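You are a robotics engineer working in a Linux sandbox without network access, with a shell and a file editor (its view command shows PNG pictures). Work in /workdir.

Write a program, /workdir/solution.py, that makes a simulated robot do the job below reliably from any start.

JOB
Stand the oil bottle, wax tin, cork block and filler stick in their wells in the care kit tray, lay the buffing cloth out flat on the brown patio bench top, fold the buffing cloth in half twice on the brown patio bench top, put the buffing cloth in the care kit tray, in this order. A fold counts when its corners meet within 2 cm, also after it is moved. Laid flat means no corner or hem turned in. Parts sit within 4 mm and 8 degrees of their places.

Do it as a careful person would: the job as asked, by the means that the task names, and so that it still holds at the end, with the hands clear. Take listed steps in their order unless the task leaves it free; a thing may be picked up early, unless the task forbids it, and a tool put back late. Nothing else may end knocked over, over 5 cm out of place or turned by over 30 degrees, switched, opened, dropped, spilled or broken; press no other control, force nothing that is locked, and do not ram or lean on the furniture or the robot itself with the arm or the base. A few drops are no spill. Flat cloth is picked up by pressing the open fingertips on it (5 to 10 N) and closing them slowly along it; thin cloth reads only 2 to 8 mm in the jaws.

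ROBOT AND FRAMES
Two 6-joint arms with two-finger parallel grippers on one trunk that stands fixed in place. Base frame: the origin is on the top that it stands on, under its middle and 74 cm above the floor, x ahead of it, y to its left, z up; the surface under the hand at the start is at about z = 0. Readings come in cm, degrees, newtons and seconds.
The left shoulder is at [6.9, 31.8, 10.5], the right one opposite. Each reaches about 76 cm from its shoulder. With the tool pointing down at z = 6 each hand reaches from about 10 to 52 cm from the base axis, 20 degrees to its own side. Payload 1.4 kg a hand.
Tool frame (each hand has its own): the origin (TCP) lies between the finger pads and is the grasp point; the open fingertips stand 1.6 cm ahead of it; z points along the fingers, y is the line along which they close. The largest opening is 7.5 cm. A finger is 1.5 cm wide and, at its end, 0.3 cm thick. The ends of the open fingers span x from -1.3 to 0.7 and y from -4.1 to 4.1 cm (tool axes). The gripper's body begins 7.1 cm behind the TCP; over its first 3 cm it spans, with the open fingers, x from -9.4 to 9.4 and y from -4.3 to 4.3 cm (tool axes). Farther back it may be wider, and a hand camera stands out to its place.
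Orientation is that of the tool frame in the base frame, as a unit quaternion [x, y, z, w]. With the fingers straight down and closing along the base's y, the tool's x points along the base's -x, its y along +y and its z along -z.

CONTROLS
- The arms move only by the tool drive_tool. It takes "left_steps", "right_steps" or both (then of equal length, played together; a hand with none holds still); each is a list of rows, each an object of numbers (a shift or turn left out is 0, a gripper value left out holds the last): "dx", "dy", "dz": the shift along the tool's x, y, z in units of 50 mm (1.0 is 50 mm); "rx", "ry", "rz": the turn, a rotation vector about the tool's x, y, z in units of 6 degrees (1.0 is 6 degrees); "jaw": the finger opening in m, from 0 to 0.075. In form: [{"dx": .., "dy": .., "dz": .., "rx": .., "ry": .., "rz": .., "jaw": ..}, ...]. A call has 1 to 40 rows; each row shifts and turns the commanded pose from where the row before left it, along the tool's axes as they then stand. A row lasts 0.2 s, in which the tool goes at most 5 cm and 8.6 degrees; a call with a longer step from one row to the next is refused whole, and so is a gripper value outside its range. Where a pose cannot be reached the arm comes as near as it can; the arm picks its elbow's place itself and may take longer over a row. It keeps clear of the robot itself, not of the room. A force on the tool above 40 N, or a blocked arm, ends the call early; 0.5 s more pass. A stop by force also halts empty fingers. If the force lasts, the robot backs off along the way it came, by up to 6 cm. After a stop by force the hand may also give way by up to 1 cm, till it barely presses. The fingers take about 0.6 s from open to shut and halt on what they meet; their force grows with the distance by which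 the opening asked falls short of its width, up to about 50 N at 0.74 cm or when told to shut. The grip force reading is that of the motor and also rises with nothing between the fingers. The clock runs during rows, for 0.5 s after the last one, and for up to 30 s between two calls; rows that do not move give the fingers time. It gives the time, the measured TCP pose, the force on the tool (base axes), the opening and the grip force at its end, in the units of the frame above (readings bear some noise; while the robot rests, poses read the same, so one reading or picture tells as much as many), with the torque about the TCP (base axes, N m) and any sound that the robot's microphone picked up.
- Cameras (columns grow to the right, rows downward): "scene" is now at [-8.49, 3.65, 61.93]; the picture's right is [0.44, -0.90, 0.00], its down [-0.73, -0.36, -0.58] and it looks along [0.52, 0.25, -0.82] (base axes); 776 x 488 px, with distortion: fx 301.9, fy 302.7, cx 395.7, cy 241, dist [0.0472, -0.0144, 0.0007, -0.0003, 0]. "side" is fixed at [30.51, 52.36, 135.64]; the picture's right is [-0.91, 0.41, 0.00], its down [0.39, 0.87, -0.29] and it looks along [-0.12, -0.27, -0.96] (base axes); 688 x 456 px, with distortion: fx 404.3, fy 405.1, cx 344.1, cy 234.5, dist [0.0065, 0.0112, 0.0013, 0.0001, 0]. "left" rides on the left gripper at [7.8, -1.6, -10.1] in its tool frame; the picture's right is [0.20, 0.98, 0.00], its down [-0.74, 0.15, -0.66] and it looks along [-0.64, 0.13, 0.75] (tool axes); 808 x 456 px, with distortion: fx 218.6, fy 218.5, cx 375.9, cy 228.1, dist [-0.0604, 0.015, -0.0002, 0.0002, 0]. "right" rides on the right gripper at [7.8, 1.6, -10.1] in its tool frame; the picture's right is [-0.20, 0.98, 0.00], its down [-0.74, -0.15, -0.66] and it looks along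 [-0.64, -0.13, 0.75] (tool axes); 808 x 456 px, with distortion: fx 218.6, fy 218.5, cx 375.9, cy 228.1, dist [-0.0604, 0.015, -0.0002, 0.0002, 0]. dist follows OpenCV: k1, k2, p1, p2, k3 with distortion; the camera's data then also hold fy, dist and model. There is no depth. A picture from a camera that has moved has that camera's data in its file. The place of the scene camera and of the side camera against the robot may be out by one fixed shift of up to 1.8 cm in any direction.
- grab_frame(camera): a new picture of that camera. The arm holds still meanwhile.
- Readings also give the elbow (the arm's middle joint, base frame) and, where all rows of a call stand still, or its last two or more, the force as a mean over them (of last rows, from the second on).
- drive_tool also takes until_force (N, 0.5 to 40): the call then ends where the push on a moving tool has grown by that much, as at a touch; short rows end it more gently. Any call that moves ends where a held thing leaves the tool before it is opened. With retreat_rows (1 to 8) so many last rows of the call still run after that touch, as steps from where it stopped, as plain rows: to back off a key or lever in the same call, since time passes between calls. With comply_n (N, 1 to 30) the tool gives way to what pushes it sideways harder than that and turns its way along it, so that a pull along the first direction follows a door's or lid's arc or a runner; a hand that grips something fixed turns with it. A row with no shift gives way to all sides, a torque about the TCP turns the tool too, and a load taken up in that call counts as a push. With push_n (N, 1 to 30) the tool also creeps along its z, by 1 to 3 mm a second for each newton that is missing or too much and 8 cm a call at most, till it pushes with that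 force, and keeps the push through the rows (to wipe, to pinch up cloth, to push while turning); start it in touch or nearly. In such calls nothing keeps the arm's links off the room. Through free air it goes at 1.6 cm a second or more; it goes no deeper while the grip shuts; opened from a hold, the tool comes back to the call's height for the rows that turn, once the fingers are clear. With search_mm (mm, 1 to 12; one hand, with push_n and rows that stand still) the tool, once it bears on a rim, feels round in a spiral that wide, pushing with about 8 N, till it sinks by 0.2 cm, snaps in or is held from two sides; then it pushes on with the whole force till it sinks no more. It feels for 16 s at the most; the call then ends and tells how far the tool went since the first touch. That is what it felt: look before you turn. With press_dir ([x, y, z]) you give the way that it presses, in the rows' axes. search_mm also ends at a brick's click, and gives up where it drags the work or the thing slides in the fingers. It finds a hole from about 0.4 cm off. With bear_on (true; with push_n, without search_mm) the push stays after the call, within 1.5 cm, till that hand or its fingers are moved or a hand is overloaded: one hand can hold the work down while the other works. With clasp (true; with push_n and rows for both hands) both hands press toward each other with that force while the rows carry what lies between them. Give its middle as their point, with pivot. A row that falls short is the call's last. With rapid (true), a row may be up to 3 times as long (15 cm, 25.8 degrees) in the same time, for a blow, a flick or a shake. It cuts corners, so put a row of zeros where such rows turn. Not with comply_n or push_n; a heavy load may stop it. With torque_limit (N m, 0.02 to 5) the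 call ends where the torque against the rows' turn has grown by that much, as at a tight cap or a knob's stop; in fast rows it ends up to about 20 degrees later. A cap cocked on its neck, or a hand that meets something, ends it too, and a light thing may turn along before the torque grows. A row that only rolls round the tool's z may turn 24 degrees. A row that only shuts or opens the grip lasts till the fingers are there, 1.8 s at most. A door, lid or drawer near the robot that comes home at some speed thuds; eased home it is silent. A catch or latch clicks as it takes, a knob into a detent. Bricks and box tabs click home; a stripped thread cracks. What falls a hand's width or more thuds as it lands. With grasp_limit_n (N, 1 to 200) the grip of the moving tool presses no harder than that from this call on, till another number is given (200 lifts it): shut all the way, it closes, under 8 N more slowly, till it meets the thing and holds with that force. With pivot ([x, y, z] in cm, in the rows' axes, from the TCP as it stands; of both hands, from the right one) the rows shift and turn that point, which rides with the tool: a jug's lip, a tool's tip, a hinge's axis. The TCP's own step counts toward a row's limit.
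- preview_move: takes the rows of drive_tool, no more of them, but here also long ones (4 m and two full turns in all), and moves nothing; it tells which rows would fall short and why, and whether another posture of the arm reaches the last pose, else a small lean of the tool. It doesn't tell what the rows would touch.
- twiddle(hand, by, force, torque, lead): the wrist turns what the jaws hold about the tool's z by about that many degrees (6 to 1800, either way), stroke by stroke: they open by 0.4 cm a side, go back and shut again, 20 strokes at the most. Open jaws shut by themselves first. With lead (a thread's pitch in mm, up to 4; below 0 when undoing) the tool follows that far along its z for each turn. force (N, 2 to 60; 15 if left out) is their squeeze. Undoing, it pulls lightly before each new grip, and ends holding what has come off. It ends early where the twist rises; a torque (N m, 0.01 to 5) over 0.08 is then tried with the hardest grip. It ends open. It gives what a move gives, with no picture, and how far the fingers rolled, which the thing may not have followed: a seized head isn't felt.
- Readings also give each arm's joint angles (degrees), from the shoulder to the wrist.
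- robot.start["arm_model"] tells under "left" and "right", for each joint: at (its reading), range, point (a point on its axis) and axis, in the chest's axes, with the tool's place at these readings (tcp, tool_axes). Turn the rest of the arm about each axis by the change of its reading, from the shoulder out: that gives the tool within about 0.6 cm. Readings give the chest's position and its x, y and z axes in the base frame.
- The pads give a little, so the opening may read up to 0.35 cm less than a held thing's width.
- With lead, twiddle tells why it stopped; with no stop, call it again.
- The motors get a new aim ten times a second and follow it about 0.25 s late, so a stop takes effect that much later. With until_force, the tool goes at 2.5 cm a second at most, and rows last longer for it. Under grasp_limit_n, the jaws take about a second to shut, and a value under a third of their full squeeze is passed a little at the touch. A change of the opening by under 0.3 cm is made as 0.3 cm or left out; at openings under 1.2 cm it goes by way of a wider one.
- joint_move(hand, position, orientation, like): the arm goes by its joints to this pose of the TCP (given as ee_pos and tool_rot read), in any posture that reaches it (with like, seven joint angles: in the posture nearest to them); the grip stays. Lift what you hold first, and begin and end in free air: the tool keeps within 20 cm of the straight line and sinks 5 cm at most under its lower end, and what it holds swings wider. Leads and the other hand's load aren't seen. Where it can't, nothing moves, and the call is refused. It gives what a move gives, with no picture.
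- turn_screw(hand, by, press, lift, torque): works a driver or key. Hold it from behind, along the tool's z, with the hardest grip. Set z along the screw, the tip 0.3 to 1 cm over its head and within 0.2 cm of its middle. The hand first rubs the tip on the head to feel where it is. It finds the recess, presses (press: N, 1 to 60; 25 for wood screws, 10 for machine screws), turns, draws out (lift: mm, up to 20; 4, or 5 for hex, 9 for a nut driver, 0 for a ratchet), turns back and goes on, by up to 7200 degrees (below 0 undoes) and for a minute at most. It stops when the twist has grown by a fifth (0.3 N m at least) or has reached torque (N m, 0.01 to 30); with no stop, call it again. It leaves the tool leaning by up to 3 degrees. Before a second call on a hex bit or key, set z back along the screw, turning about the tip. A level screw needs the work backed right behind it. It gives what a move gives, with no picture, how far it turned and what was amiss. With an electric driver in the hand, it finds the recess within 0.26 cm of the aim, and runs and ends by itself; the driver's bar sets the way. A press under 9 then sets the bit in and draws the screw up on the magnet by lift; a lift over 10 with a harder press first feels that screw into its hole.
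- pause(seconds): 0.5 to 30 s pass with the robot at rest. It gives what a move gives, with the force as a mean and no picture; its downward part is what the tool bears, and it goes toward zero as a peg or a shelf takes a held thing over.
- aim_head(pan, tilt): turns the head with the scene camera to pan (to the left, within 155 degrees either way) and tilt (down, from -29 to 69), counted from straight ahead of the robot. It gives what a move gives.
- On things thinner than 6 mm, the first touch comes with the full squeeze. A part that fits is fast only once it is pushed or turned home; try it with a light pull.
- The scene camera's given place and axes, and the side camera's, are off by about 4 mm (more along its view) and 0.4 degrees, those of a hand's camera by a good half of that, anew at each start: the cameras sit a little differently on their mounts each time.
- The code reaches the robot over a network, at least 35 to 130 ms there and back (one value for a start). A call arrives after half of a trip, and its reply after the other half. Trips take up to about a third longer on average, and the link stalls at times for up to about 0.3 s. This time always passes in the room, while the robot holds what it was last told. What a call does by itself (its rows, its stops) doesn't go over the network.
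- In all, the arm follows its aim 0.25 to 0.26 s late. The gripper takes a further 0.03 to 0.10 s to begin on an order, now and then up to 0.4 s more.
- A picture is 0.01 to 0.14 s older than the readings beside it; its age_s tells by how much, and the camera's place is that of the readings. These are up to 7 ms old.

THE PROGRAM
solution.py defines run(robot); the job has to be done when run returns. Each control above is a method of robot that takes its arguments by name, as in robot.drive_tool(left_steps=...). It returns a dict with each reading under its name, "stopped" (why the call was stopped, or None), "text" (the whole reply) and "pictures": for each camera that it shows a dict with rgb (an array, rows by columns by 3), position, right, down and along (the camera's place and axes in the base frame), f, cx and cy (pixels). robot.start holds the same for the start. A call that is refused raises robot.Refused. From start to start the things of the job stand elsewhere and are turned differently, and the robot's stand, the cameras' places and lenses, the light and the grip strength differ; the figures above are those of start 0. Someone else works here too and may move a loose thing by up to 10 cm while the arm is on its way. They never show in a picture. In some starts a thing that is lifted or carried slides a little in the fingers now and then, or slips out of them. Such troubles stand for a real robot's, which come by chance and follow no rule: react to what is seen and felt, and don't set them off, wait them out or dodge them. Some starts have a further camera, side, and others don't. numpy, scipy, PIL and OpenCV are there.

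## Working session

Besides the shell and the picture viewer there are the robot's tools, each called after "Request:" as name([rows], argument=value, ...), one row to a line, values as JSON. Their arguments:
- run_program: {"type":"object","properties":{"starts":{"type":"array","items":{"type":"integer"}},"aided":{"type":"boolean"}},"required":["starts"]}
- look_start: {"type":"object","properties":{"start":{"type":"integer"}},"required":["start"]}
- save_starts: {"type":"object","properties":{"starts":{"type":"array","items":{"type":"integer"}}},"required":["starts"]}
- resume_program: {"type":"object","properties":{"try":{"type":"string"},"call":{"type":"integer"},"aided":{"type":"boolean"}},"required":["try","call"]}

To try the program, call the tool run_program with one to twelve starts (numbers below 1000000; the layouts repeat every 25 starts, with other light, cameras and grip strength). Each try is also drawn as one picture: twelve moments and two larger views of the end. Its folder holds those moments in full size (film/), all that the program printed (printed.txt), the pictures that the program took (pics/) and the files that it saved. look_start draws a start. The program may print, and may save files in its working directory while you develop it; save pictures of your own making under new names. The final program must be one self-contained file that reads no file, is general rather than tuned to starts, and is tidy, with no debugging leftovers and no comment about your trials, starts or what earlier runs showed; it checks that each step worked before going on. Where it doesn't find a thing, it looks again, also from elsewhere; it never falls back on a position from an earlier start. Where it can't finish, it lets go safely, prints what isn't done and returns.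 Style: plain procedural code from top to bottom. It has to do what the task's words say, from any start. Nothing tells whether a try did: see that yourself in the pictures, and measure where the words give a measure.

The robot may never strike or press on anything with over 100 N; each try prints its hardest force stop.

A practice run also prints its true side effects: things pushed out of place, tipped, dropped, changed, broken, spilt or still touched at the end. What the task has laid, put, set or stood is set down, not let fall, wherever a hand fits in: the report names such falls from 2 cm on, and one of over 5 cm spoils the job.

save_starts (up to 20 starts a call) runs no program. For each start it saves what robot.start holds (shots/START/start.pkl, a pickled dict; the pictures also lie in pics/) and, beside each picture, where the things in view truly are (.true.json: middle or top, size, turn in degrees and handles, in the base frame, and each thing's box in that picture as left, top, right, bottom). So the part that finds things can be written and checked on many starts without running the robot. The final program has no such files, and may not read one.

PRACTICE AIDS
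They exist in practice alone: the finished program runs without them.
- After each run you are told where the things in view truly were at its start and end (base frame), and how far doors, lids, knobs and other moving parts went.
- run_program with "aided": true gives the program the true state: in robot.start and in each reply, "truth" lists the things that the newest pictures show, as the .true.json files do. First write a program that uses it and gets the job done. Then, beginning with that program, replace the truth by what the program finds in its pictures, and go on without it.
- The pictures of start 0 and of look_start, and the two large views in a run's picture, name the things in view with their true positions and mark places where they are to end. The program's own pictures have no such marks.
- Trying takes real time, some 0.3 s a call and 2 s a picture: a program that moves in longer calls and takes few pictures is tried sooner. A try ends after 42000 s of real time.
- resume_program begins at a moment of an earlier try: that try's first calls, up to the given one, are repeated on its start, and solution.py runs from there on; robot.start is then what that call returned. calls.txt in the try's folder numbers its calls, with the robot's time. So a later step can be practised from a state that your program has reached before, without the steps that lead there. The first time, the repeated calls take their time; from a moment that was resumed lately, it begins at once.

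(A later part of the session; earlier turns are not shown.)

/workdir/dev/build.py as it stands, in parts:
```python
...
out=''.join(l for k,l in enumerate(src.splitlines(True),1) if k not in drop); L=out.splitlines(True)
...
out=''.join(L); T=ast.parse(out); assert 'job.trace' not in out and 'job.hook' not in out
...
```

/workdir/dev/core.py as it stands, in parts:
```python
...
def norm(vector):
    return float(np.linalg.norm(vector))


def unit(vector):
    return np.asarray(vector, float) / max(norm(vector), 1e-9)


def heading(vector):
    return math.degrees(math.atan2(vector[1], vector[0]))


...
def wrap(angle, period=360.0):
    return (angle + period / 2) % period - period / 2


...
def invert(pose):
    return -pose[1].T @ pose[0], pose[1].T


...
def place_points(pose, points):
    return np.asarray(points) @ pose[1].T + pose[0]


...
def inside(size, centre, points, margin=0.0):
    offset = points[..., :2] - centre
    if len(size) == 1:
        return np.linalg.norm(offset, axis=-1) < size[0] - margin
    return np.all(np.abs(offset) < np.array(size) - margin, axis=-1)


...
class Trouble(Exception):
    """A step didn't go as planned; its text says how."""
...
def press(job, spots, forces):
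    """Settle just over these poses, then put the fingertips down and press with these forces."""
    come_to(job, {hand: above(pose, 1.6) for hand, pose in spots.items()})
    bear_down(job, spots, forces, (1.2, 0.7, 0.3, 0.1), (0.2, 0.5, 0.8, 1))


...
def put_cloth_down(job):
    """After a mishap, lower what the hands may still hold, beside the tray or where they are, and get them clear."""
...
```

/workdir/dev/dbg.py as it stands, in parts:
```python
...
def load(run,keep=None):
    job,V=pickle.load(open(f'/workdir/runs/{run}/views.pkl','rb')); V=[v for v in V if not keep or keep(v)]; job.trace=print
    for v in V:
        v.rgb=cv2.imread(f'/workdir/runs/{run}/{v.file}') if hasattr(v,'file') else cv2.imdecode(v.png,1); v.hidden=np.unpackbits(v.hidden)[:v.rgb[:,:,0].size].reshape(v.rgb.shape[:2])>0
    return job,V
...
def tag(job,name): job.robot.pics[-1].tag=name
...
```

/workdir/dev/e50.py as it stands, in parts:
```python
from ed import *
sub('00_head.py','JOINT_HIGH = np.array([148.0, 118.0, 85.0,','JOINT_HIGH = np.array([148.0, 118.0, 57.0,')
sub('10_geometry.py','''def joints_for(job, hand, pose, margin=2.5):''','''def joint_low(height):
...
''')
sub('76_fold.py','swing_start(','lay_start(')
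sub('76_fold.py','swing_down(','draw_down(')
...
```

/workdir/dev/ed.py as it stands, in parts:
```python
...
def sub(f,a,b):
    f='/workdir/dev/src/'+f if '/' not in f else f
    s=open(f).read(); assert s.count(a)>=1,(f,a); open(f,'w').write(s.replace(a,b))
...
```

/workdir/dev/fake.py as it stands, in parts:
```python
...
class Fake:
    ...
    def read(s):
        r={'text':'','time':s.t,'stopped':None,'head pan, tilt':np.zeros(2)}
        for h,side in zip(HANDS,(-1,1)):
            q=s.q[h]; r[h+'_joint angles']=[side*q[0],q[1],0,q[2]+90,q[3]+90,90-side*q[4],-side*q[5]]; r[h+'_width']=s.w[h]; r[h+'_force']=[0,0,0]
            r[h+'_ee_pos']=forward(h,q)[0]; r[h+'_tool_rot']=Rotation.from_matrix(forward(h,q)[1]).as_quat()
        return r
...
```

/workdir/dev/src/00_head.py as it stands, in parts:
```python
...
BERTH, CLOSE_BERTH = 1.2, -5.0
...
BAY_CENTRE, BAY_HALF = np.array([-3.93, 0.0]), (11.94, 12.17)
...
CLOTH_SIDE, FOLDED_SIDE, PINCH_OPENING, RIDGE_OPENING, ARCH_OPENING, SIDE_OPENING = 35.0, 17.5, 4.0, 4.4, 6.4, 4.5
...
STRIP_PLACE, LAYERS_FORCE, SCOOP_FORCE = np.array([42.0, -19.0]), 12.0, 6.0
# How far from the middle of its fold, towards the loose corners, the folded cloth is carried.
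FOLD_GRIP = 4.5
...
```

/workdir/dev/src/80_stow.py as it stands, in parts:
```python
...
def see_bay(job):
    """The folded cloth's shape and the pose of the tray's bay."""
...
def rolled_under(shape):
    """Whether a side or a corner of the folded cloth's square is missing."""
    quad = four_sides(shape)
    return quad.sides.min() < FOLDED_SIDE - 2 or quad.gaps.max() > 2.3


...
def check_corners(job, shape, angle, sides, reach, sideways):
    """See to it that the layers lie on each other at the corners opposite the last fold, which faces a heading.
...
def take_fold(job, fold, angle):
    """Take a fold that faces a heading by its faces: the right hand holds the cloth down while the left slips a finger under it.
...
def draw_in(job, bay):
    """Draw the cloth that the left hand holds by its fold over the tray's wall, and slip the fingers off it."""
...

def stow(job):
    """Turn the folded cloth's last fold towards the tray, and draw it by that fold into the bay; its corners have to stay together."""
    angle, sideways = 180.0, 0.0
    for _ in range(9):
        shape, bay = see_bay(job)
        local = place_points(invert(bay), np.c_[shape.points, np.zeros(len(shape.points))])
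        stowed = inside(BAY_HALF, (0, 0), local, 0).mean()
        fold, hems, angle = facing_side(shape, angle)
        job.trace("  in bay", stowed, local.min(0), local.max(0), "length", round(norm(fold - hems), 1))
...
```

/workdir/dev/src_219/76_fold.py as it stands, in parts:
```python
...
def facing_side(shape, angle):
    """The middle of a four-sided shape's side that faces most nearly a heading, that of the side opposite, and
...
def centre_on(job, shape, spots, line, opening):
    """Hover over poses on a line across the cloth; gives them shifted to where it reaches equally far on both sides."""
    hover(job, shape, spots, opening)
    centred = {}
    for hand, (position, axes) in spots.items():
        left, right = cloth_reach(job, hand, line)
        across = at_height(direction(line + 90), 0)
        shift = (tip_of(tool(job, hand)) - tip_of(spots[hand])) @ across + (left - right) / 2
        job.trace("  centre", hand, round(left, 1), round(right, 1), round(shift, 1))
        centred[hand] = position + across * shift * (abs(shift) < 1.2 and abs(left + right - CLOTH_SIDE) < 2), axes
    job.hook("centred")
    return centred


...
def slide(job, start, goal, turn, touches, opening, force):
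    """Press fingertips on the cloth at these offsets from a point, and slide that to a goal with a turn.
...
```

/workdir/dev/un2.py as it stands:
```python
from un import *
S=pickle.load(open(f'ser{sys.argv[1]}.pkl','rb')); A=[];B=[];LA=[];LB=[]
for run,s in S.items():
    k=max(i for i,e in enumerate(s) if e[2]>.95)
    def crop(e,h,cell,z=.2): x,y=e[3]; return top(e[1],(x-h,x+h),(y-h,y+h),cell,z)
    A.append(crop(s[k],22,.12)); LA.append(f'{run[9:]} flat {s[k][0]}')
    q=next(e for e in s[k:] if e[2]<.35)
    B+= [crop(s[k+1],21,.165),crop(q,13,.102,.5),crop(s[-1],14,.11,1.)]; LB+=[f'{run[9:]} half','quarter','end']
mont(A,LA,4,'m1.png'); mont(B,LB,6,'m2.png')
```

```bash
cd /workdir/dev; python3 - <<'EOF'
p='/workdir/dev/src/80_stow.py'; s=open(p).read()
a=s.index('def stow(job)')
s=s[:a]+'''def line_up(job, fold, hems, turn, bay):
    """Bring the folded cloth a step nearer to lying beside the bay with its last fold towards that, for which it needs this turn.

    Gives the turn that it got, or None where it lies ready. Slid and turned at once, its layers would slip.
    """
    middle, facing, touch = (fold + hems) / 2, -14 < turn < 8, {"right": np.zeros(2)}
    ready = np.array([max(bay[0][0], 26.5), min(bay[0][1] - 30, -15.5)])
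    way = ready - (fold if facing else middle + FOLDED_SIDE / 2 * bay[1][:2, 1])
    if np.any(np.abs(way) > (3.5, 3)):
        slide(job, middle, middle + way + 2.5 * unit(way), 0, touch, 7.5, 11.0)
        return 0
    if not facing:
        slide(job, middle, middle, turn + np.clip(turn, -3, 3), touch, 7.5, 9.0)
        return turn
    return None


def stow(job):
    """Turn the folded cloth's last fold towards the tray, and draw it by that fold into the bay; its corners have to stay together."""
    angle, sideways = 180.0, 0.0
    for _ in range(11):
        shape, bay = see_bay(job)
        local = place_points(invert(bay), np.c_[shape.points, np.zeros(len(shape.points))])
        stowed = inside(BAY_HALF, (0, 0), local, 0).mean()
        fold, hems, angle = facing_side(shape, angle)
        job.trace("  in bay", stowed, local.min(0), local.max(0), "length", round(norm(fold - hems), 1))
        if stowed and (stowed < 0.985 or rolled_under(shape)):
            break
        turn = None if stowed else line_up(job, fold, hems, wrap(heading(bay[1][:, 1]) - angle), bay)
        if turn is not None:
            angle += turn
            continue
        if norm(fold - hems) > FOLDED_SIDE + 1.4:
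            raise Trouble("the folded cloth's halves differ in length")
        sideways = check_corners(job, shape, angle, *(([1], 3.0) if stowed else ([-1, 1], 5.5)), sideways)
        if stowed:
            return
        try:
            job.berth = CLOSE_BERTH
            take_fold(job, fold, angle)
            draw_in(job, bay)
        except Trouble as trouble:
            job.trace("TROUBLE", trouble)
            put_cloth_down(job)
        finally:
            job.berth = BERTH
    raise Trouble("the cloth doesn't come to lie in the bay")
'''
open(p,'w').write(s)
from ed import *
sub('76_fold.py','''        centred[hand] = position + across * shift * (abs(shift) < 1.2 and abs(left + right - CLOTH_SIDE) < 2), axes
''','''        centred[hand] = position + across * (PRESS_CREEP + shift * (abs(shift) < 1.2 and abs(left + right - CLOTH_SIDE) < 2)), axes
''')
sub('00_head.py','''# How far from the middle of its fold''','''# How far the soft arms draw their fingertips in when they press.
PRESS_CREEP = 0.2
# How far from the middle of its fold''')
EOF
python3 build.py lint; python3 t144.py 2>&1 | tail -4; cat > t221.py <<'EOF'
"""replay the logged pictures of the trial through stow's decisions"""
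from show import *
import dbg; dbg.log=print
for n in(220,228,232,238,240,242):
    job,V=load(f'221_start{n}',lambda v:v.tag.startswith('stow') or v.tag=='stag'); job.hook=lambda *a:None; job.trace=lambda *a,**k:None; S=iter([v for v in V if v.cam=='scene'][:3]); out=[]
    core.park=lambda *a:None; core.look_towards=lambda job,p:next(S); core.slide=lambda job,a,b,t,*r:out.append(('slide',a.round(1),b.round(1),round(t),r[-1]))
    core.view_corner=lambda *a:[v for v in V if v.tag=='stag'][0]
    def tf(job,f,a): out.append(('take',f.round(1),round(a))); raise KeyError
    core.take_fold=tf
    try: core.stow(job)
    except (KeyError,StopIteration,Trouble) as e: print(n,*out,repr(e))
EOF
python3 t221.py
```

```text
lines 2618 longest 141 over 140 0
(32.5, 22) over gap,clL,clR [9.  3.  0.3] at [ 26. -10.  -1.] [ 51. -25.   2.] tilt [38. 70.]
(32.5, 22) take gap,clL,clR [-0.7  0.8  3.5] at [ 23. -19.   2.] [ 24. -22.   0.] tilt [62. 30.]
(32.5, 22) in gap,clL,clR [16.7  1.6 13.9] at [25. 28.  2.] [ 17. -59.  23.] tilt [60. 30.]
(32.5, 22) park gap,clL,clR [47.7  3.5 13.9] at [25. 31.  9.] [ 17. -59.  23.] tilt [34. 30.]
220 ('slide', array([ 46.4, -20.8], dtype=float32), array([ 26.3, -24.7]), 0, 11.0) ('slide', array([ 30.2, -24. ], dtype=float32), array([ 30.2, -24. ], dtype=float32), -87, 9.0) ('take', array([ 29.1, -15.5], dtype=float32), 93) KeyError()
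228 ('slide', array([ 46.9, -21.7], dtype=float32), array([ 26.2, -24.6]), 0, 11.0) ('slide', array([ 29.6, -23.7], dtype=float32), array([ 29.6, -23.7], dtype=float32), -93, 9.0) ('take', array([ 27.8, -14.3], dtype=float32), 91) KeyError()
232 ('slide', array([ 47.3, -21.4], dtype=float32), array([ 26.5, -24.6]), 0, 11.0) ('slide', array([ 29.9, -23.8], dtype=float32), array([ 29.9, -23.8], dtype=float32), -92, 9.0) ('take', array([ 27.1, -14. ], dtype=float32), 94) KeyError()
238 ('slide', array([ 47.1, -19. ], dtype=float32), array([ 26.5, -24.9]), 0, 11.0) ('slide', array([ 29.9, -24.1], dtype=float32), array([ 29.9, -24.1], dtype=float32), -93, 9.0) ('take', array([ 26.2, -14. ], dtype=float32), 96) KeyError()
240 ('slide', array([ 44.5, -20.6], dtype=float32), array([ 26.7, -24.8]), 0, 11.0) ('slide', array([ 29.8, -24. ], dtype=float32), array([ 29.8, -24. ], dtype=float32), -97, 9.0) ('take', array([ 25.8, -14.4], dtype=float32), 98) KeyError()
242 ('slide', array([ 46.2, -22.1], dtype=float32), array([ 26. , -24.6]), 0, 11.0) ('slide', array([ 30. , -23.7], dtype=float32), array([ 30. , -23.7], dtype=float32), -90, 9.0) ('take', array([ 28.6, -14.3], dtype=float32), 92) KeyError()
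```

```bash
cd /workdir/dev; python3 build.py lint final; cp -r src src_222; cp final.py final_222.py; cmp final.py ../solution.py && echo same; grep -nE "trace|hook|open\(|pickle|dbg" ../solution.py; cd ..; python3 -c "import solution; print(solution.run)"; sed -n '/^def check_corners/,/^def take_fold/p' solution.py
```

```text
lines 2618 longest 141 over 140 0
same
1599:def lies_open(job, corner, out):
1975:    if out[0] < 0 and not slack and lies_open(job, corners[k], out):
1984:    return lies_open(job, corners[k], out)
2061:    A corner or hem that is tucked under is made to trail over the bench's edge, which hooks it out.
<function run at 0x7f45d8fb6fc0>
def check_corners(job, shape, angle, sides, reach, sideways):
    """See to it that the layers lie on each other at the corners opposite the last fold, which faces a heading.

    Side 1 has the cloth's own four corners. Gives how far the layers are shifted sideways, which is no less than known.
    """
    (out, along, _), quad, back = rot_z(angle).T, four_sides(shape), 0.0
    for side in sides:
        outward = -out, side * along
        index = np.argmax(quad.corners @ sum(outward)[:2])
        corner = at_height(quad.corners[index], ground_level(job, at_height(shape.middle, 0)) + 0.4)
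        view = view_corner(job, corner, angle, side)
        back, sideways = np.maximum(hem_stagger(view, corner, outward, reach), (back, sideways))
        fanned = side == 1 and (quad.gaps[index] > FANNED_GAP or stands_up(view, corner, sum(outward)))
        if fanned or math.hypot(back, sideways) > FOLD_SLACK:
            raise Trouble("the folded cloth's corners don't meet")
    return sideways


def take_fold(job, fold, angle):
```

Request:
run_program(starts=[233,234,235,246,247,248,249,250,253,256,261,263])

```text
start 233: the program ran to its end; ended at 4752 s after 1985 calls; force stops 0; side effects: none; picture: runs/222_start233/film.png
truly, at the start (base frame, cm): worktop oil bottle middle [42.6, 29.3, 5.2], turned 31.0 degrees; wax tin middle [42.1, -13.8, 1.9], turned 126.0 degrees; cork block middle [50.9, 5.6, 1.9], turned 99.0 degrees; filler stick middle [49.2, 17.9, 3.4], turned 178.0 degrees; buffing cloth middle [1.6, 58.6, 2.2], its own corners [[14.3, 62.4, 0.4], [2.4, 64.9, 0.1], [-9.1, 63.7, 0.1], [-3.6, 49.6, 0.1]], 21% lying open; brown patio bench top top [22.0, -20.0, 0.0], turned -90.0 degrees; care kit tray top [23.6, 12.0, 0.6], turned -90.0 degrees; care kit tray middle [27.5, 12.0, 1.8], turned 90.0 degrees
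truly, at the end (base frame, cm): worktop oil bottle middle [39.7, 3.4, 5.8], turned -64.0 degrees; wax tin middle [39.7, 9.9, 2.5], turned 126.0 degrees; cork block middle [39.6, 17.1, 2.5], turned 90.0 degrees; filler stick middle [39.8, 21.9, 4.0], turned -170.0 degrees; buffing cloth middle [23.7, 11.8, 1.0], its own corners [[14.0, 5.3, 2.2], [14.6, 4.7, 0.7], [14.7, 4.4, 0.8], [14.5, 5.3, 1.9]], 26% lying open; brown patio bench top top [22.0, -20.0, 0.0], turned -90.0 degrees; care kit tray top [23.5, 12.0, 0.6], turned -90.0 degrees; care kit carton middle [-0.5, -66.0, 5.5], turned 96.0 degrees

start 234: the program ran to its end; ended at 1548 s after 738 calls; force stops 0; side effects: none; picture: runs/222_start234/film.png
truly, at the start (base frame, cm): worktop oil bottle middle [54.4, 25.4, 5.2], turned -25.0 degrees; wax tin middle [54.9, 18.1, 1.9], turned 95.0 degrees; cork block middle [43.8, -7.7, 1.9], turned 152.0 degrees; filler stick middle [58.6, 31.2, 3.4], turned -152.0 degrees; buffing cloth middle [13.7, 60.1, 1.9], its own corners [[26.6, 63.6, 0.1], [14.1, 66.2, 0.1], [3.9, 66.8, 0.1], [7.7, 51.4, 0.2]], 22% lying open; brown patio bench top top [27.0, -15.0, 0.0], turned -90.0 degrees; care kit tray top [28.6, 17.0, 0.6], turned -90.0 degrees; care kit tray middle [32.5, 17.0, 1.8], turned 90.0 degrees
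truly, at the end (base frame, cm): worktop oil bottle middle [44.7, 8.3, 5.8], turned -37.0 degrees; wax tin middle [44.7, 14.9, 2.5], turned 59.0 degrees; cork block middle [44.8, 22.0, 2.4], turned -16.0 degrees; filler stick middle [44.8, 26.9, 4.0], turned -176.0 degrees; buffing cloth middle [28.3, 16.6, 1.1], its own corners [[19.9, 8.9, 0.7], [18.6, 9.9, 1.4], [18.5, 9.1, 1.2], [19.1, 9.6, 0.9]], 26% lying open; brown patio bench top top [27.0, -15.0, 0.0], turned -90.0 degrees; care kit tray top [28.7, 17.0, 0.6], turned -90.0 degrees; care kit carton middle [4.5, -61.0, 5.5], turned 96.0 degrees

start 235: the program ran to its end; ended at 1921 s after 904 calls; force stops 0; side effects: none; picture: runs/222_start235/film.png
truly, at the start (base frame, cm): worktop oil bottle middle [50.5, 35.7, 5.2], turned 106.0 degrees; wax tin middle [56.0, -1.6, 1.9], turned 92.0 degrees; cork block middle [55.9, 16.3, 1.9], turned -67.0 degrees; filler stick middle [42.9, -7.3, 3.4], turned -99.0 degrees; buffing cloth middle [4.4, 58.5, 1.7], its own corners [[16.8, 63.7, 0.2], [4.3, 64.1, 0.1], [-8.8, 61.3, 0.0], [1.4, 50.6, 0.1]], 25% lying open; brown patio bench top top [27.0, -15.0, 0.0], turned -90.0 degrees; care kit tray top [28.6, 17.0, 0.6], turned -90.0 degrees; care kit tray middle [32.5, 17.0, 1.8], turned 90.0 degrees
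truly, at the end (base frame, cm): worktop oil bottle middle [44.9, 8.4, 5.8], turned 53.0 degrees; wax tin middle [44.9, 14.8, 2.5], turned -167.0 degrees; cork block middle [44.6, 22.1, 2.5], turned -89.0 degrees; filler stick middle [44.5, 26.7, 4.0], turned -75.0 degrees; buffing cloth middle [28.4, 15.3, 1.0], its own corners [[19.8, 7.1, 0.9], [19.6, 7.6, 1.3], [19.6, 7.4, 1.5], [19.8, 7.4, 0.7]], 26% lying open; brown patio bench top top [27.0, -15.0, 0.0], turned -90.0 degrees; care kit tray top [28.6, 16.7, 0.6], turned -89.0 degrees; care kit carton middle [4.5, -61.0, 5.5], turned 96.0 degrees

start 246: the program ran to its end; ended at 909 s after 430 calls; force stops 0; side effects: none; picture: runs/222_start246/film.png
truly, at the start (base frame, cm): worktop oil bottle middle [52.4, 38.5, 5.2], turned -26.0 degrees; wax tin middle [58.3, 8.0, 1.9], turned -71.0 degrees; cork block middle [56.2, 18.0, 1.9], turned 177.0 degrees; filler stick middle [44.3, 40.6, 3.4], turned -152.0 degrees; buffing cloth middle [3.2, 60.0, 2.0], its own corners [[16.9, 63.7, 0.3], [3.6, 64.4, 0.1], [-10.0, 63.0, -1.0], [-1.7, 50.4, 0.1]], 24% lying open; brown patio bench top top [27.0, -15.0, 0.0], turned -90.0 degrees; care kit tray top [28.6, 17.0, 0.6], turned -90.0 degrees; care kit tray middle [32.5, 17.0, 1.8], turned 90.0 degrees
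truly, at the end (base frame, cm): worktop oil bottle middle [44.6, 8.2, 5.8], turned -73.0 degrees; wax tin middle [44.6, 14.8, 2.5], turned -47.0 degrees; cork block middle [44.7, 22.1, 2.5], turned -91.0 degrees; filler stick middle [44.6, 26.8, 4.0], turned -165.0 degrees; buffing cloth middle [28.3, 16.6, 1.0], its own corners [[19.6, 8.5, 1.9], [19.8, 9.5, 1.8], [19.2, 9.0, 0.7], [19.2, 9.0, 1.1]], 26% lying open; brown patio bench top top [27.0, -15.0, 0.0], turned -90.0 degrees; care kit tray top [28.5, 17.0, 0.6], turned -90.0 degrees; care kit carton middle [4.5, -61.0, 5.5], turned 96.0 degrees

start 247: the program ran to its end; ended at 1042 s after 479 calls; force stops 0; side effects: none; picture: runs/222_start247/film.png
truly, at the start (base frame, cm): worktop oil bottle middle [53.5, 17.8, 5.2], turned -59.0 degrees; wax tin middle [46.8, -4.3, 1.9], turned 91.0 degrees; cork block middle [54.1, 30.3, 1.9], turned -54.0 degrees; filler stick middle [48.9, -14.4, 3.4], turned -143.0 degrees; buffing cloth middle [12.6, 64.3, 1.9], its own corners [[24.9, 67.2, 0.3], [12.5, 69.4, 0.1], [0.4, 66.0, 0.1], [8.5, 54.2, 0.2]], 21% lying open; brown patio bench top top [27.0, -15.0, 0.0], turned -90.0 degrees; care kit tray top [28.6, 17.0, 0.6], turned -90.0 degrees; care kit tray middle [32.5, 17.0, 1.8], turned 90.0 degrees
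truly, at the end (base frame, cm): worktop oil bottle middle [44.6, 8.3, 5.8], turned -84.0 degrees; wax tin middle [44.6, 14.7, 2.5], turned 68.0 degrees; cork block middle [44.8, 22.0, 2.5], turned -90.0 degrees; filler stick middle [44.8, 26.8, 4.0], turned -59.0 degrees; buffing cloth middle [28.6, 16.7, 1.0], its own corners [[19.9, 8.6, 0.9], [19.8, 8.8, 0.7], [20.0, 8.5, 1.7], [19.9, 8.8, 1.1]], 26% lying open; brown patio bench top top [27.0, -15.0, 0.0], turned -90.0 degrees; care kit tray top [28.5, 17.0, 0.6], turned -90.0 degrees; care kit carton middle [4.5, -61.0, 5.5], turned 96.0 degrees

start 248: the program ran to its end; ended at 1444 s after 674 calls; force stops 0; side effects: none; picture: runs/222_start248/film.png
truly, at the start (base frame, cm): worktop oil bottle middle [56.2, 26.8, 5.2], turned 71.0 degrees; wax tin middle [47.1, -12.1, 1.9], turned 107.0 degrees; cork block middle [56.1, 3.4, 1.9], turned -117.0 degrees; filler stick middle [54.0, 31.9, 3.4], turned 68.0 degrees; buffing cloth middle [14.9, 65.5, 2.0], its own corners [[26.7, 67.2, 0.3], [15.8, 70.1, 0.1], [1.7, 70.9, 0.1], [11.6, 57.3, 0.3]], 22% lying open; brown patio bench top top [27.0, -15.0, 0.0], turned -90.0 degrees; care kit tray top [28.6, 17.0, 0.6], turned -90.0 degrees
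truly, at the end (base frame, cm): worktop oil bottle middle [44.6, 8.3, 5.8], turned 86.0 degrees; wax tin middle [44.6, 14.6, 2.5], turned -111.0 degrees; cork block middle [44.6, 22.0, 2.5], turned -90.0 degrees; filler stick middle [44.6, 26.7, 4.0], turned 56.0 degrees; buffing cloth middle [28.7, 16.9, 1.0], its own corners [[20.0, 9.1, 1.0], [19.7, 9.6, 0.9], [20.0, 9.8, 2.1], [19.7, 9.2, 0.7]], 26% lying open; brown patio bench top top [27.0, -15.0, 0.0], turned -90.0 degrees; care kit tray top [28.5, 17.0, 0.6], turned -90.0 degrees; care kit carton middle [4.5, -61.0, 5.5], turned 96.0 degrees

start 249: the program ran to its end; ended at 4665 s after 2070 calls; force stops 0; side effects: none; picture: runs/222_start249/film.png
truly, at the start (base frame, cm): worktop oil bottle middle [54.7, 29.2, 5.2], turned -97.0 degrees; wax tin middle [45.8, -1.0, 1.9], turned -179.0 degrees; cork block middle [54.8, 21.9, 1.9], turned -2.0 degrees; filler stick middle [47.0, 41.5, 3.4], turned 55.0 degrees; buffing cloth middle [11.0, 64.0, 1.9], its own corners [[24.6, 66.7, 0.4], [12.7, 69.8, 0.1], [1.0, 72.3, 0.1], [6.3, 52.1, 0.1]], 24% lying open; brown patio bench top top [27.0, -15.0, 0.0], turned -90.0 degrees; care kit tray top [28.6, 17.0, 0.6], turned -90.0 degrees
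truly, at the end (base frame, cm): worktop oil bottle middle [44.7, 8.1, 5.8], turned -132.0 degrees; wax tin middle [44.7, 14.7, 2.5], turned 132.0 degrees; cork block middle [44.6, 22.1, 2.5], turned 90.0 degrees; filler stick middle [44.8, 26.8, 4.0], turned 32.0 degrees; buffing cloth middle [28.7, 16.6, 1.0], its own corners [[20.1, 8.6, 1.6], [19.9, 8.6, 0.7], [20.0, 8.6, 0.9], [19.7, 9.4, 0.9]], 26% lying open; brown patio bench top top [27.0, -15.0, 0.0], turned -90.0 degrees; care kit tray top [28.5, 17.0, 0.6], turned -90.0 degrees; care kit carton middle [4.5, -61.0, 5.5], turned 96.0 degrees

start 250: the program ran to its end; ended at 2574 s after 1200 calls; force stops 0; side effects: none; picture: runs/222_start250/film.png
truly, at the start (base frame, cm): worktop oil bottle middle [53.2, 29.5, 5.2], turned -67.0 degrees; wax tin middle [45.4, -4.7, 1.9], turned -56.0 degrees; cork block middle [54.7, 11.2, 1.9], turned -75.0 degrees; filler stick middle [42.1, 34.7, 3.4], turned 131.0 degrees; buffing cloth middle [10.1, 65.9, 2.1], its own corners [[22.6, 69.8, 0.1], [10.0, 71.5, 0.1], [-2.6, 70.9, 0.1], [6.6, 54.9, 0.1]], 23% lying open; brown patio bench top top [27.0, -15.0, 0.0], turned -90.0 degrees; care kit tray top [28.6, 17.0, 0.6], turned -90.0 degrees
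truly, at the end (base frame, cm): worktop oil bottle middle [44.6, 8.2, 5.8], turned -103.0 degrees; wax tin middle [44.6, 15.0, 2.5], turned -68.0 degrees; cork block middle [44.6, 22.1, 2.5], turned 90.0 degrees; filler stick middle [44.6, 26.9, 4.0], turned 120.0 degrees; buffing cloth middle [28.0, 17.1, 1.1], its own corners [[18.3, 9.5, 0.9], [19.3, 10.2, 1.0], [19.7, 9.2, 0.7], [18.9, 10.1, 2.4]], 26% lying open; brown patio bench top top [27.0, -15.0, 0.0], turned -90.0 degrees; care kit tray top [28.5, 17.0, 0.6], turned -90.0 degrees; care kit carton middle [4.5, -61.0, 5.5], turned 96.0 degrees

start 253: the program ran to its end; ended at 901 s after 434 calls; force stops 1, the hardest at 53 N; side effects: none; picture: runs/222_start253/film.png
truly, at the start (base frame, cm): worktop oil bottle middle [55.5, 34.7, 5.2], turned 19.0 degrees; wax tin middle [54.6, 17.0, 1.9], turned 84.0 degrees; cork block middle [43.9, -9.1, 1.9], turned 10.0 degrees; filler stick middle [51.9, 7.6, 3.4], turned 30.0 degrees; buffing cloth middle [12.0, 70.8, 2.0], its own corners [[25.5, 74.9, 0.3], [13.2, 75.7, 0.1], [1.7, 78.3, 0.1], [7.1, 63.5, 0.3]], 24% lying open; brown patio bench top top [27.0, -10.0, 0.0], turned -90.0 degrees; care kit tray top [28.6, 22.0, 0.6], turned -90.0 degrees; care kit tray middle [32.5, 22.0, 1.8], turned 90.0 degrees; care kit carton middle [4.5, -56.0, 5.5], turned 96.0 degrees
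truly, at the end (base frame, cm): worktop oil bottle middle [44.6, 13.1, 5.8], turned -28.0 degrees; wax tin middle [44.7, 19.7, 2.5], turned 84.0 degrees; cork block middle [44.8, 27.1, 2.5], turned 90.0 degrees; filler stick middle [44.6, 31.8, 4.0], turned 30.0 degrees; buffing cloth middle [28.5, 21.8, 1.0], its own corners [[20.3, 13.8, 0.7], [19.6, 13.9, 1.0], [19.5, 13.8, 0.8], [20.4, 13.8, 0.9]], 26% lying open; brown patio bench top top [27.0, -10.0, 0.0], turned -90.0 degrees; care kit tray top [28.6, 22.0, 0.6], turned -90.0 degrees; care kit carton middle [4.5, -56.0, 5.5], turned 96.0 degrees; care kit tray middle [32.5, 22.0, 1.8], turned 90.0 degrees; unit leg carton middle [-10.5, -90.0, 8.0], turned 82.0 degrees

start 256: the program ran to its end; ended at 1589 s after 694 calls; force stops 0; side effects: none; picture: runs/222_start256/film.png
truly, at the start (base frame, cm): worktop oil bottle middle [33.8, 31.9, 5.2], turned 75.0 degrees; wax tin middle [50.3, 11.6, 1.9], turned 68.0 degrees; cork block middle [42.0, -11.5, 1.9], turned 112.0 degrees; filler stick middle [48.8, 24.8, 3.4], turned 80.0 degrees; buffing cloth middle [7.4, 60.4, 2.1], its own corners [[20.1, 64.6, 0.2], [7.4, 65.3, 0.1], [-5.5, 65.3, 0.1], [2.8, 50.8, 0.1]], 21% lying open; brown patio bench top top [22.0, -20.0, 0.0], turned -90.0 degrees; care kit tray top [23.6, 12.0, 0.6], turned -90.0 degrees; care kit tray middle [27.5, 12.0, 1.8], turned 90.0 degrees
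truly, at the end (base frame, cm): worktop oil bottle middle [39.6, 3.4, 5.8], turned 29.0 degrees; wax tin middle [39.7, 9.7, 2.5], turned 51.0 degrees; cork block middle [39.7, 17.0, 2.5], turned -90.0 degrees; filler stick middle [39.6, 21.9, 4.0], turned 7.0 degrees; buffing cloth middle [23.4, 11.6, 1.0], its own corners [[13.9, 4.5, 0.7], [14.3, 4.8, 1.8], [13.6, 4.5, 1.8], [14.2, 4.9, 1.4]], 26% lying open; brown patio bench top top [22.0, -20.0, 0.0], turned -90.0 degrees; care kit tray top [23.5, 12.0, 0.6], turned -90.0 degrees; care kit carton middle [-0.5, -66.0, 5.5], turned 96.0 degrees

start 261: the program ran to its end; ended at 1147 s after 540 calls; force stops 0; side effects: none; picture: runs/222_start261/film.png
truly, at the start (base frame, cm): worktop oil bottle middle [55.0, 28.2, 5.2], turned 93.0 degrees; wax tin middle [56.5, 5.5, 1.9], turned 107.0 degrees; cork block middle [54.4, 16.1, 1.9], turned -52.0 degrees; filler stick middle [42.1, -14.8, 3.4], turned 15.0 degrees; buffing cloth middle [14.3, 58.5, 2.0], its own corners [[25.8, 61.0, 0.5], [13.6, 63.1, 0.1], [2.3, 62.5, 0.1], [9.6, 49.5, 0.1]], 21% lying open; brown patio bench top top [27.0, -20.0, 0.0], turned -90.0 degrees; care kit tray top [28.6, 12.0, 0.6], turned -90.0 degrees; care kit tray middle [32.5, 12.0, 1.8], turned 90.0 degrees
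truly, at the end (base frame, cm): worktop oil bottle middle [44.8, 3.4, 5.8], turned 57.0 degrees; wax tin middle [44.7, 9.9, 2.5], turned 132.0 degrees; cork block middle [44.6, 17.1, 2.5], turned 90.0 degrees; filler stick middle [44.6, 21.9, 4.0], turned 13.0 degrees; buffing cloth middle [28.4, 12.6, 1.0], its own corners [[19.8, 4.5, 1.7], [19.7, 4.4, 0.7], [20.9, 3.6, 0.9], [20.1, 4.6, 0.7]], 27% lying open; brown patio bench top top [27.0, -20.0, 0.0], turned -90.0 degrees; care kit tray top [28.5, 12.0, 0.6], turned -90.0 degrees; care kit carton middle [4.5, -66.0, 5.5], turned 96.0 degrees

start 263: the program ran to its end; ended at 1079 s after 507 calls; force stops 0; side effects: none; picture: runs/222_start263/film.png
truly, at the start (base frame, cm): worktop oil bottle middle [55.0, 20.6, 5.2], turned 121.0 degrees; wax tin middle [57.1, 2.3, 1.9], turned 141.0 degrees; cork block middle [47.6, -9.1, 1.9], turned 57.0 degrees; filler stick middle [42.6, 36.3, 3.4], turned 29.0 degrees; buffing cloth middle [14.4, 60.8, 2.2], its own corners [[27.1, 65.3, 0.2], [14.0, 65.6, 0.1], [1.5, 63.8, 0.2], [10.2, 53.0, 0.1]], 20% lying open; brown patio bench top top [27.0, -15.0, 0.0], turned -90.0 degrees; care kit tray top [28.6, 17.0, 0.6], turned -90.0 degrees; care kit tray middle [32.5, 17.0, 1.8], turned 90.0 degrees
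truly, at the end (base frame, cm): worktop oil bottle middle [44.6, 8.2, 5.8], turned 97.0 degrees; wax tin middle [44.5, 14.6, 2.5], turned -99.0 degrees; cork block middle [44.7, 22.1, 2.5], turned 91.0 degrees; filler stick middle [44.6, 26.7, 4.0], turned 17.0 degrees; buffing cloth middle [28.4, 16.7, 1.1], its own corners [[20.3, 8.4, 2.4], [20.0, 8.7, 0.7], [20.0, 8.9, 0.9], [19.8, 8.3, 2.3]], 26% lying open; brown patio bench top top [27.0, -15.0, 0.0], turned -90.0 degrees; care kit tray top [28.5, 17.0, 0.6], turned -90.0 degrees; care kit carton middle [4.5, -61.0, 5.5], turned 96.0 degrees
```

```bash
cd /workdir/dev; cmp final_222.py ../solution.py && echo same; python3 - <<'EOF'
import numpy as np
E={233:[[14.0,5.3,2.2],[14.6,4.7,0.7],[14.7,4.4,0.8],[14.5,5.3,1.9]],234:[[19.9,8.9,0.7],[18.6,9.9,1.4],[18.5,9.1,1.2],[19.1,9.6,0.9]],235:[[19.8,7.1,0.9],[19.6,7.6,1.3],[19.6,7.4,1.5],[19.8,7.4,0.7]],246:[[19.6,8.5,1.9],[19.8,9.5,1.8],[19.2,9.0,0.7],[19.2,9.0,1.1]],247:[[19.9,8.6,0.9],[19.8,8.8,0.7],[20.0,8.5,1.7],[19.9,8.8,1.1]],248:[[20.0,9.1,1.0],[19.7,9.6,0.9],[20.0,9.8,2.1],[19.7,9.2,0.7]],249:[[20.1,8.6,1.6],[19.9,8.6,0.7],[20.0,8.6,0.9],[19.7,9.4,0.9]],250:[[18.3,9.5,0.9],[19.3,10.2,1.0],[19.7,9.2,0.7],[18.9,10.1,2.4]],253:[[20.3,13.8,0.7],[19.6,13.9,1.0],[19.5,13.8,0.8],[20.4,13.8,0.9]],256:[[13.9,4.5,0.7],[14.3,4.8,1.8],[13.6,4.5,1.8],[14.2,4.9,1.4]],261:[[19.8,4.5,1.7],[19.7,4.4,0.7],[20.9,3.6,0.9],[20.1,4.6,0.7]],263:[[20.3,8.4,2.4],[20.0,8.7,0.7],[20.0,8.9,0.9],[19.8,8.3,2.3]]}
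for k,C in E.items():
    C=np.array(C); print(k,'3D %.2f'%np.linalg.norm(C[:,None]-C,axis=-1).max(),'2D %.2f'%np.linalg.norm((C[:,None]-C)[...,:2],axis=-1).max())
EOF
for f in ../runs/222_*/printed.txt; do echo $f $(cat $f); done; python3 un.py 222 | cut -c1-1500; python3 un2.py 222; grep -n -i "stop" ../runs/222_start253/calls.txt | cut -c1-220 | head; head -c 600 ../runs/222_start234/calls.txt
```

```text
same
233 3D 1.81 2D 1.14
234 3D 1.78 2D 1.64
235 3D 0.82 2D 0.54
246 3D 1.36 2D 1.02
247 3D 1.06 2D 0.36
248 3D 1.55 2D 0.70
249 3D 1.14 2D 0.89
250 3D 2.08 2D 1.43
253 3D 0.91 2D 0.90
256 3D 1.21 2D 0.76
261 3D 1.63 2D 1.44
263 3D 1.75 2D 0.63
../runs/222_start233/printed.txt
../runs/222_start234/printed.txt
../runs/222_start235/printed.txt
../runs/222_start246/printed.txt
../runs/222_start247/printed.txt
../runs/222_start248/printed.txt
../runs/222_start249/printed.txt
../runs/222_start250/printed.txt
../runs/222_start253/printed.txt
../runs/222_start256/printed.txt
../runs/222_start261/printed.txt
../runs/222_start263/printed.txt
222_start233 240:0.43 268:0.58 289:0.91 298:0.88 306:0.90 327:0.94 335:0.84 343:0.86 364:1.01 376:1.02 384:0.93 392:0.91 413:1.01 445:1.02 453:0.91 461:0.92 482:1.00 488:1.00 496:0.93 504:0.92 524:1.01 555:1.02 563:0.81 571:0.79 605:1.00 611:1.00 619:0.92 627:0.92 647:1.01 684:1.02 692:0.83 700:0.79 720:1.01 752:1.01 760:1.02 784:0.53 792:0.49 841:0.31 846:0.31 867:0.43 887:0.91 908:0.91 916:0.75 924:0.69 948:0.89 956:0.80 964:0.80 977:0.80 985:0.75 1009:0.91 1030:0.94 1038:0.87 1046:0.88 1066:0.90 1074:0.70 1082:0.68 1105:0.80 1125:0.87 1145:0.99 1177:0.99 1188:1.02 1196:1.01 1217:0.68 1237:0.92 1257:0.99 1265:0.84 1273:0.82 1281:0.82 1289:0.83 1309:1.00 1341:1.00 1349:1.01 1373:0.53 1381:0.50 1430:0.29 1435:0.29 1456:0.29 1484:0.69 1504:0.82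 1532:0.98 1540:0.92 1548:0.89 1584:0.32 1618:0.33 1639:0.64 1647:0.59 1667:0.84 1687:0.93 1695:0.80 1703:0.76 1726:0.96 1734:0.85 1742:0.76 1762:0.95 1770:0.85 1778:0.82 1807:0.87 1815:0.85 1823:0.88 1848:0.98 1886:0.99 1894:1.00 1918:0.53 1926:0.51 1976:0.27 1978:0.27 1986:0.27 1994:0.26 2021:0.31 2027:0.31 2028:0.31 2029:0.31 2030:0.31
222_start234 345:0.35 376:0.37 411:0.86 419:0.80 427:0.75 450:0.86 458:0.87 479:1.02 512:1.02 533:0.67 554:0.95 574:0.94 582:0.94 602:1.00 634:1.01 641:1.01 649:1.01 673:0.53 681:0.53 731:0.27 733:0.27 741:0.26 749:0.26 775:0.28 781:0.28 782:0.28 783:0.28 784:0.28
222_start235 279:0.39 306:0.76 338:0.96 344:0.96 365:1.02 377:0.99 385:0.90 393:0.90 416:1.04 449:1.04 474:0.54 482:0.53 532:0.27 534:0.27 542:0.27 550:0.26 559:0.26 580:0.34 607:0.35 635:0.41 656:0.54 686:0.36 708:0.99 733:0.99 741:0.92 749:0.80 771:1.02 803:1.01 814:1.03 838:0.54 846:0.52 897:0.28 899:0.28 907:0.28 915:0.27 942:0.28 948:0.28 949:0.28 950:0.28 951:0.28
222_start246 251:0.31 279:0.42 303:1.01 336:1.01 361:0.53 369:0.52 420:0.26 422:0.27 430:0.27 438:0.26 465:0.27 471:0.27 472:0.27 473:0.27 474:0.27
222_start247 230:0.29 255:0.46 277:0.88 286:0.87 307:0.88 315:0.84 323:0.81 345:1.03 378:1.03 403:0.53 411:0.53 419:0.52 470:0.28 472:0.28 480:0.28 488:0.27 515:0.28 521:0.28 522:0.28 523:0.28 524:0.28
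222_start248 248:0.24 271:0.82 293:0.98 326:1.00 351:0.52 359:0.51 410:0.27 415:0.27 437:0.31 464:0.70 493:0.92 515:0.94 523:0.90 531:0.79 553:0.99 586:0.99 610:0.53 618:0.52 668:0.27 670:0.27 678:0.27 686:0.26 713:0.30 719:0.27 720:0.27 721:0.27 722:0.30
222_start249 249:0.33 272:0.39 293:0.69 320:0.81 341:1.12 368:1.12 378:1.12 387:1.13 397:1.13 405:0.96 428:0.77 450:1.01 480:0.97 488:0.86 511:0.99 519:0.93 540:1.08 573:1.08 597:0.56 605:0.56 655:0.26 657:0.26 665:0.26 673:0.26 679:0.27 700:0.31 721:0.75 750:0.82 772:1.05 786:1.05 794:0.91 802:0.84 825:1.07 857:1.07 881:0.56 889:0.55 897:0.55 954:0.28 956:0.28 964:0.28 972:0.26 981:0.27 1027:0.26 1048:0.42 1082:0.43 1112:0.57 1133:0.60 1160:0.50 1181:0.67 1207:0.55 1228:0.91 1236:0.87 1257:0.86 1279:0.98 1300:0.93 1321:0.93 1342:0.86 1350:0.84 1370:0.72 1391:0.95 1399:0.88 1407:0.81 1428:0.99 1436:0.96 1464:1.05 1486:1.04 1494:1.04 1502:1.02 1522:1.00 1530:0.96 1538:0.94 1560:1.00 1568:0.99 1576:0.98 1597:1.05 1609:1.07 1617:1.00 1637:1.05 1668:1.06 1676:0.88 1684:0.80 1706:0.99 1714:0.96 1734:1.05 1756:1.03 1764:1.04 1785:1.07 1817:1.07 1826:1.07 1847:0.77 1868:1.05 1900:1.06 1910:1.07 1931:0.75 1952:1.04 1984:1.06 2008:0.56 2016:0.55 2065:0.29 2067:0.29 2075:0.28 2083:0.27 2109:0.29 2115:0.29 2116:0.29 2117:0.29 2118:0.29
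222_start250 229:0.27 259:0.82 281:1.04 315:1.05 322:1.05 330:1.05 339:1.05 364:0.54 372:0.53 423:0.29 428:0.29 462:0.17 479:0.18 512:0.26 536:0.33 571:0.43 593:0.81 615:0.93 636:0.98 644:0.93 652:0.87 674:0.94 682:0.97 690:0.97 710:1.01 728:1.01 736:1.01 744:1.01 765:1.04 797:1.04 821:0.54 829:0.54 879:0.26 881:0.26 889:0.26 897:0.25 903:0.25 927:0.41 948:0.72 973:0.56 994:0.93 1002:0.91 1023:0.94 1031:0.89 1039:0.87 1061:1.02 1093:1.02 1102:1.03 1112:1.04 1136:0.55 1144:0.54 1193:0.28 1195:0.28 1203:0.28 1211:0.27 1237:0.28 1243:0.29 1244:0.29 1245:0.29 1246:0.28
222_start253 206:0.30 235:0.42 261:0.89 270:0.93 296:0.99 330:0.99 340:1.01 365:0.54 373:0.53 424:0.28 426:0.28 434:0.28 442:0.27 469:0.28 475:0.28 476:0.28 477:0.28 478:0.28
222_start256 231:0.30 270:0.59 291:0.94 312:0.99 324:1.01 332:0.92 340:0.91 361:0.89 369:0.79 377:0.82 400:0.88 408:0.82 416:0.80 440:1.01 458:1.01 466:0.92 474:0.94 494:1.01 515:1.00 523:0.86 531:0.81 539:0.82 560:1.03 592:1.02 600:1.02 624:0.53 632:0.49 682:0.27 684:0.27 692:0.27 700:0.26 727:0.27 733:0.29 734:0.29 735:0.27 736:0.27
222_start261 262:0.35 279:0.29 306:0.36 331:0.62 355:0.47 377:0.91 385:0.81 393:0.81 415:1.03 448:1.03 473:0.54 481:0.53 531:0.27 533:0.27 541:0.27 549:0.27 577:0.28 583:0.28 584:0.28 585:0.28 586:0.28
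222_start263 248:0.24 278:0.83 299:1.03 316:1.03 324:0.96 332:0.96 354:1.03 387:1.03 396:1.04 421:0.55 429:0.54 437:0.53 497:0.28 499:0.28 507:0.27 515:0.26 542:0.28 548:0.28 549:0.28 550:0.28 551:0.28
1 2.3 s drive_tool
2 5.7 s drive_tool
3 7.0 s aim_head
4 7.2 s grab_frame
5 11.2 s drive_tool
6 12.4 s pause
7 12.5 s grab_frame
8 14.9 s drive_tool
9 16.1 s pause
10 16.2 s grab_frame
11 18.5 s drive_tool
12 19.6 s pause
13 19.7 s grab_frame
14 22.7 s drive_tool
15 23.8 s pause
16 24.0 s grab_frame
17 26.7 s drive_tool
18 27.8 s pause
19 27.9 s grab_frame
20 32.0 s drive_tool
21 38.1 s drive_tool
22 39.2 s pause
23 39.4 s grab_frame
24 41.6 s drive_tool
25 42.7 s pause
26 42.9 s grab_frame
27 45.2 s drive_tool
28 46.3 s pause
29 46.4 s grab_frame
30 49.6 s drive_tool
31 50.7 s pause
32 50.8 s
```

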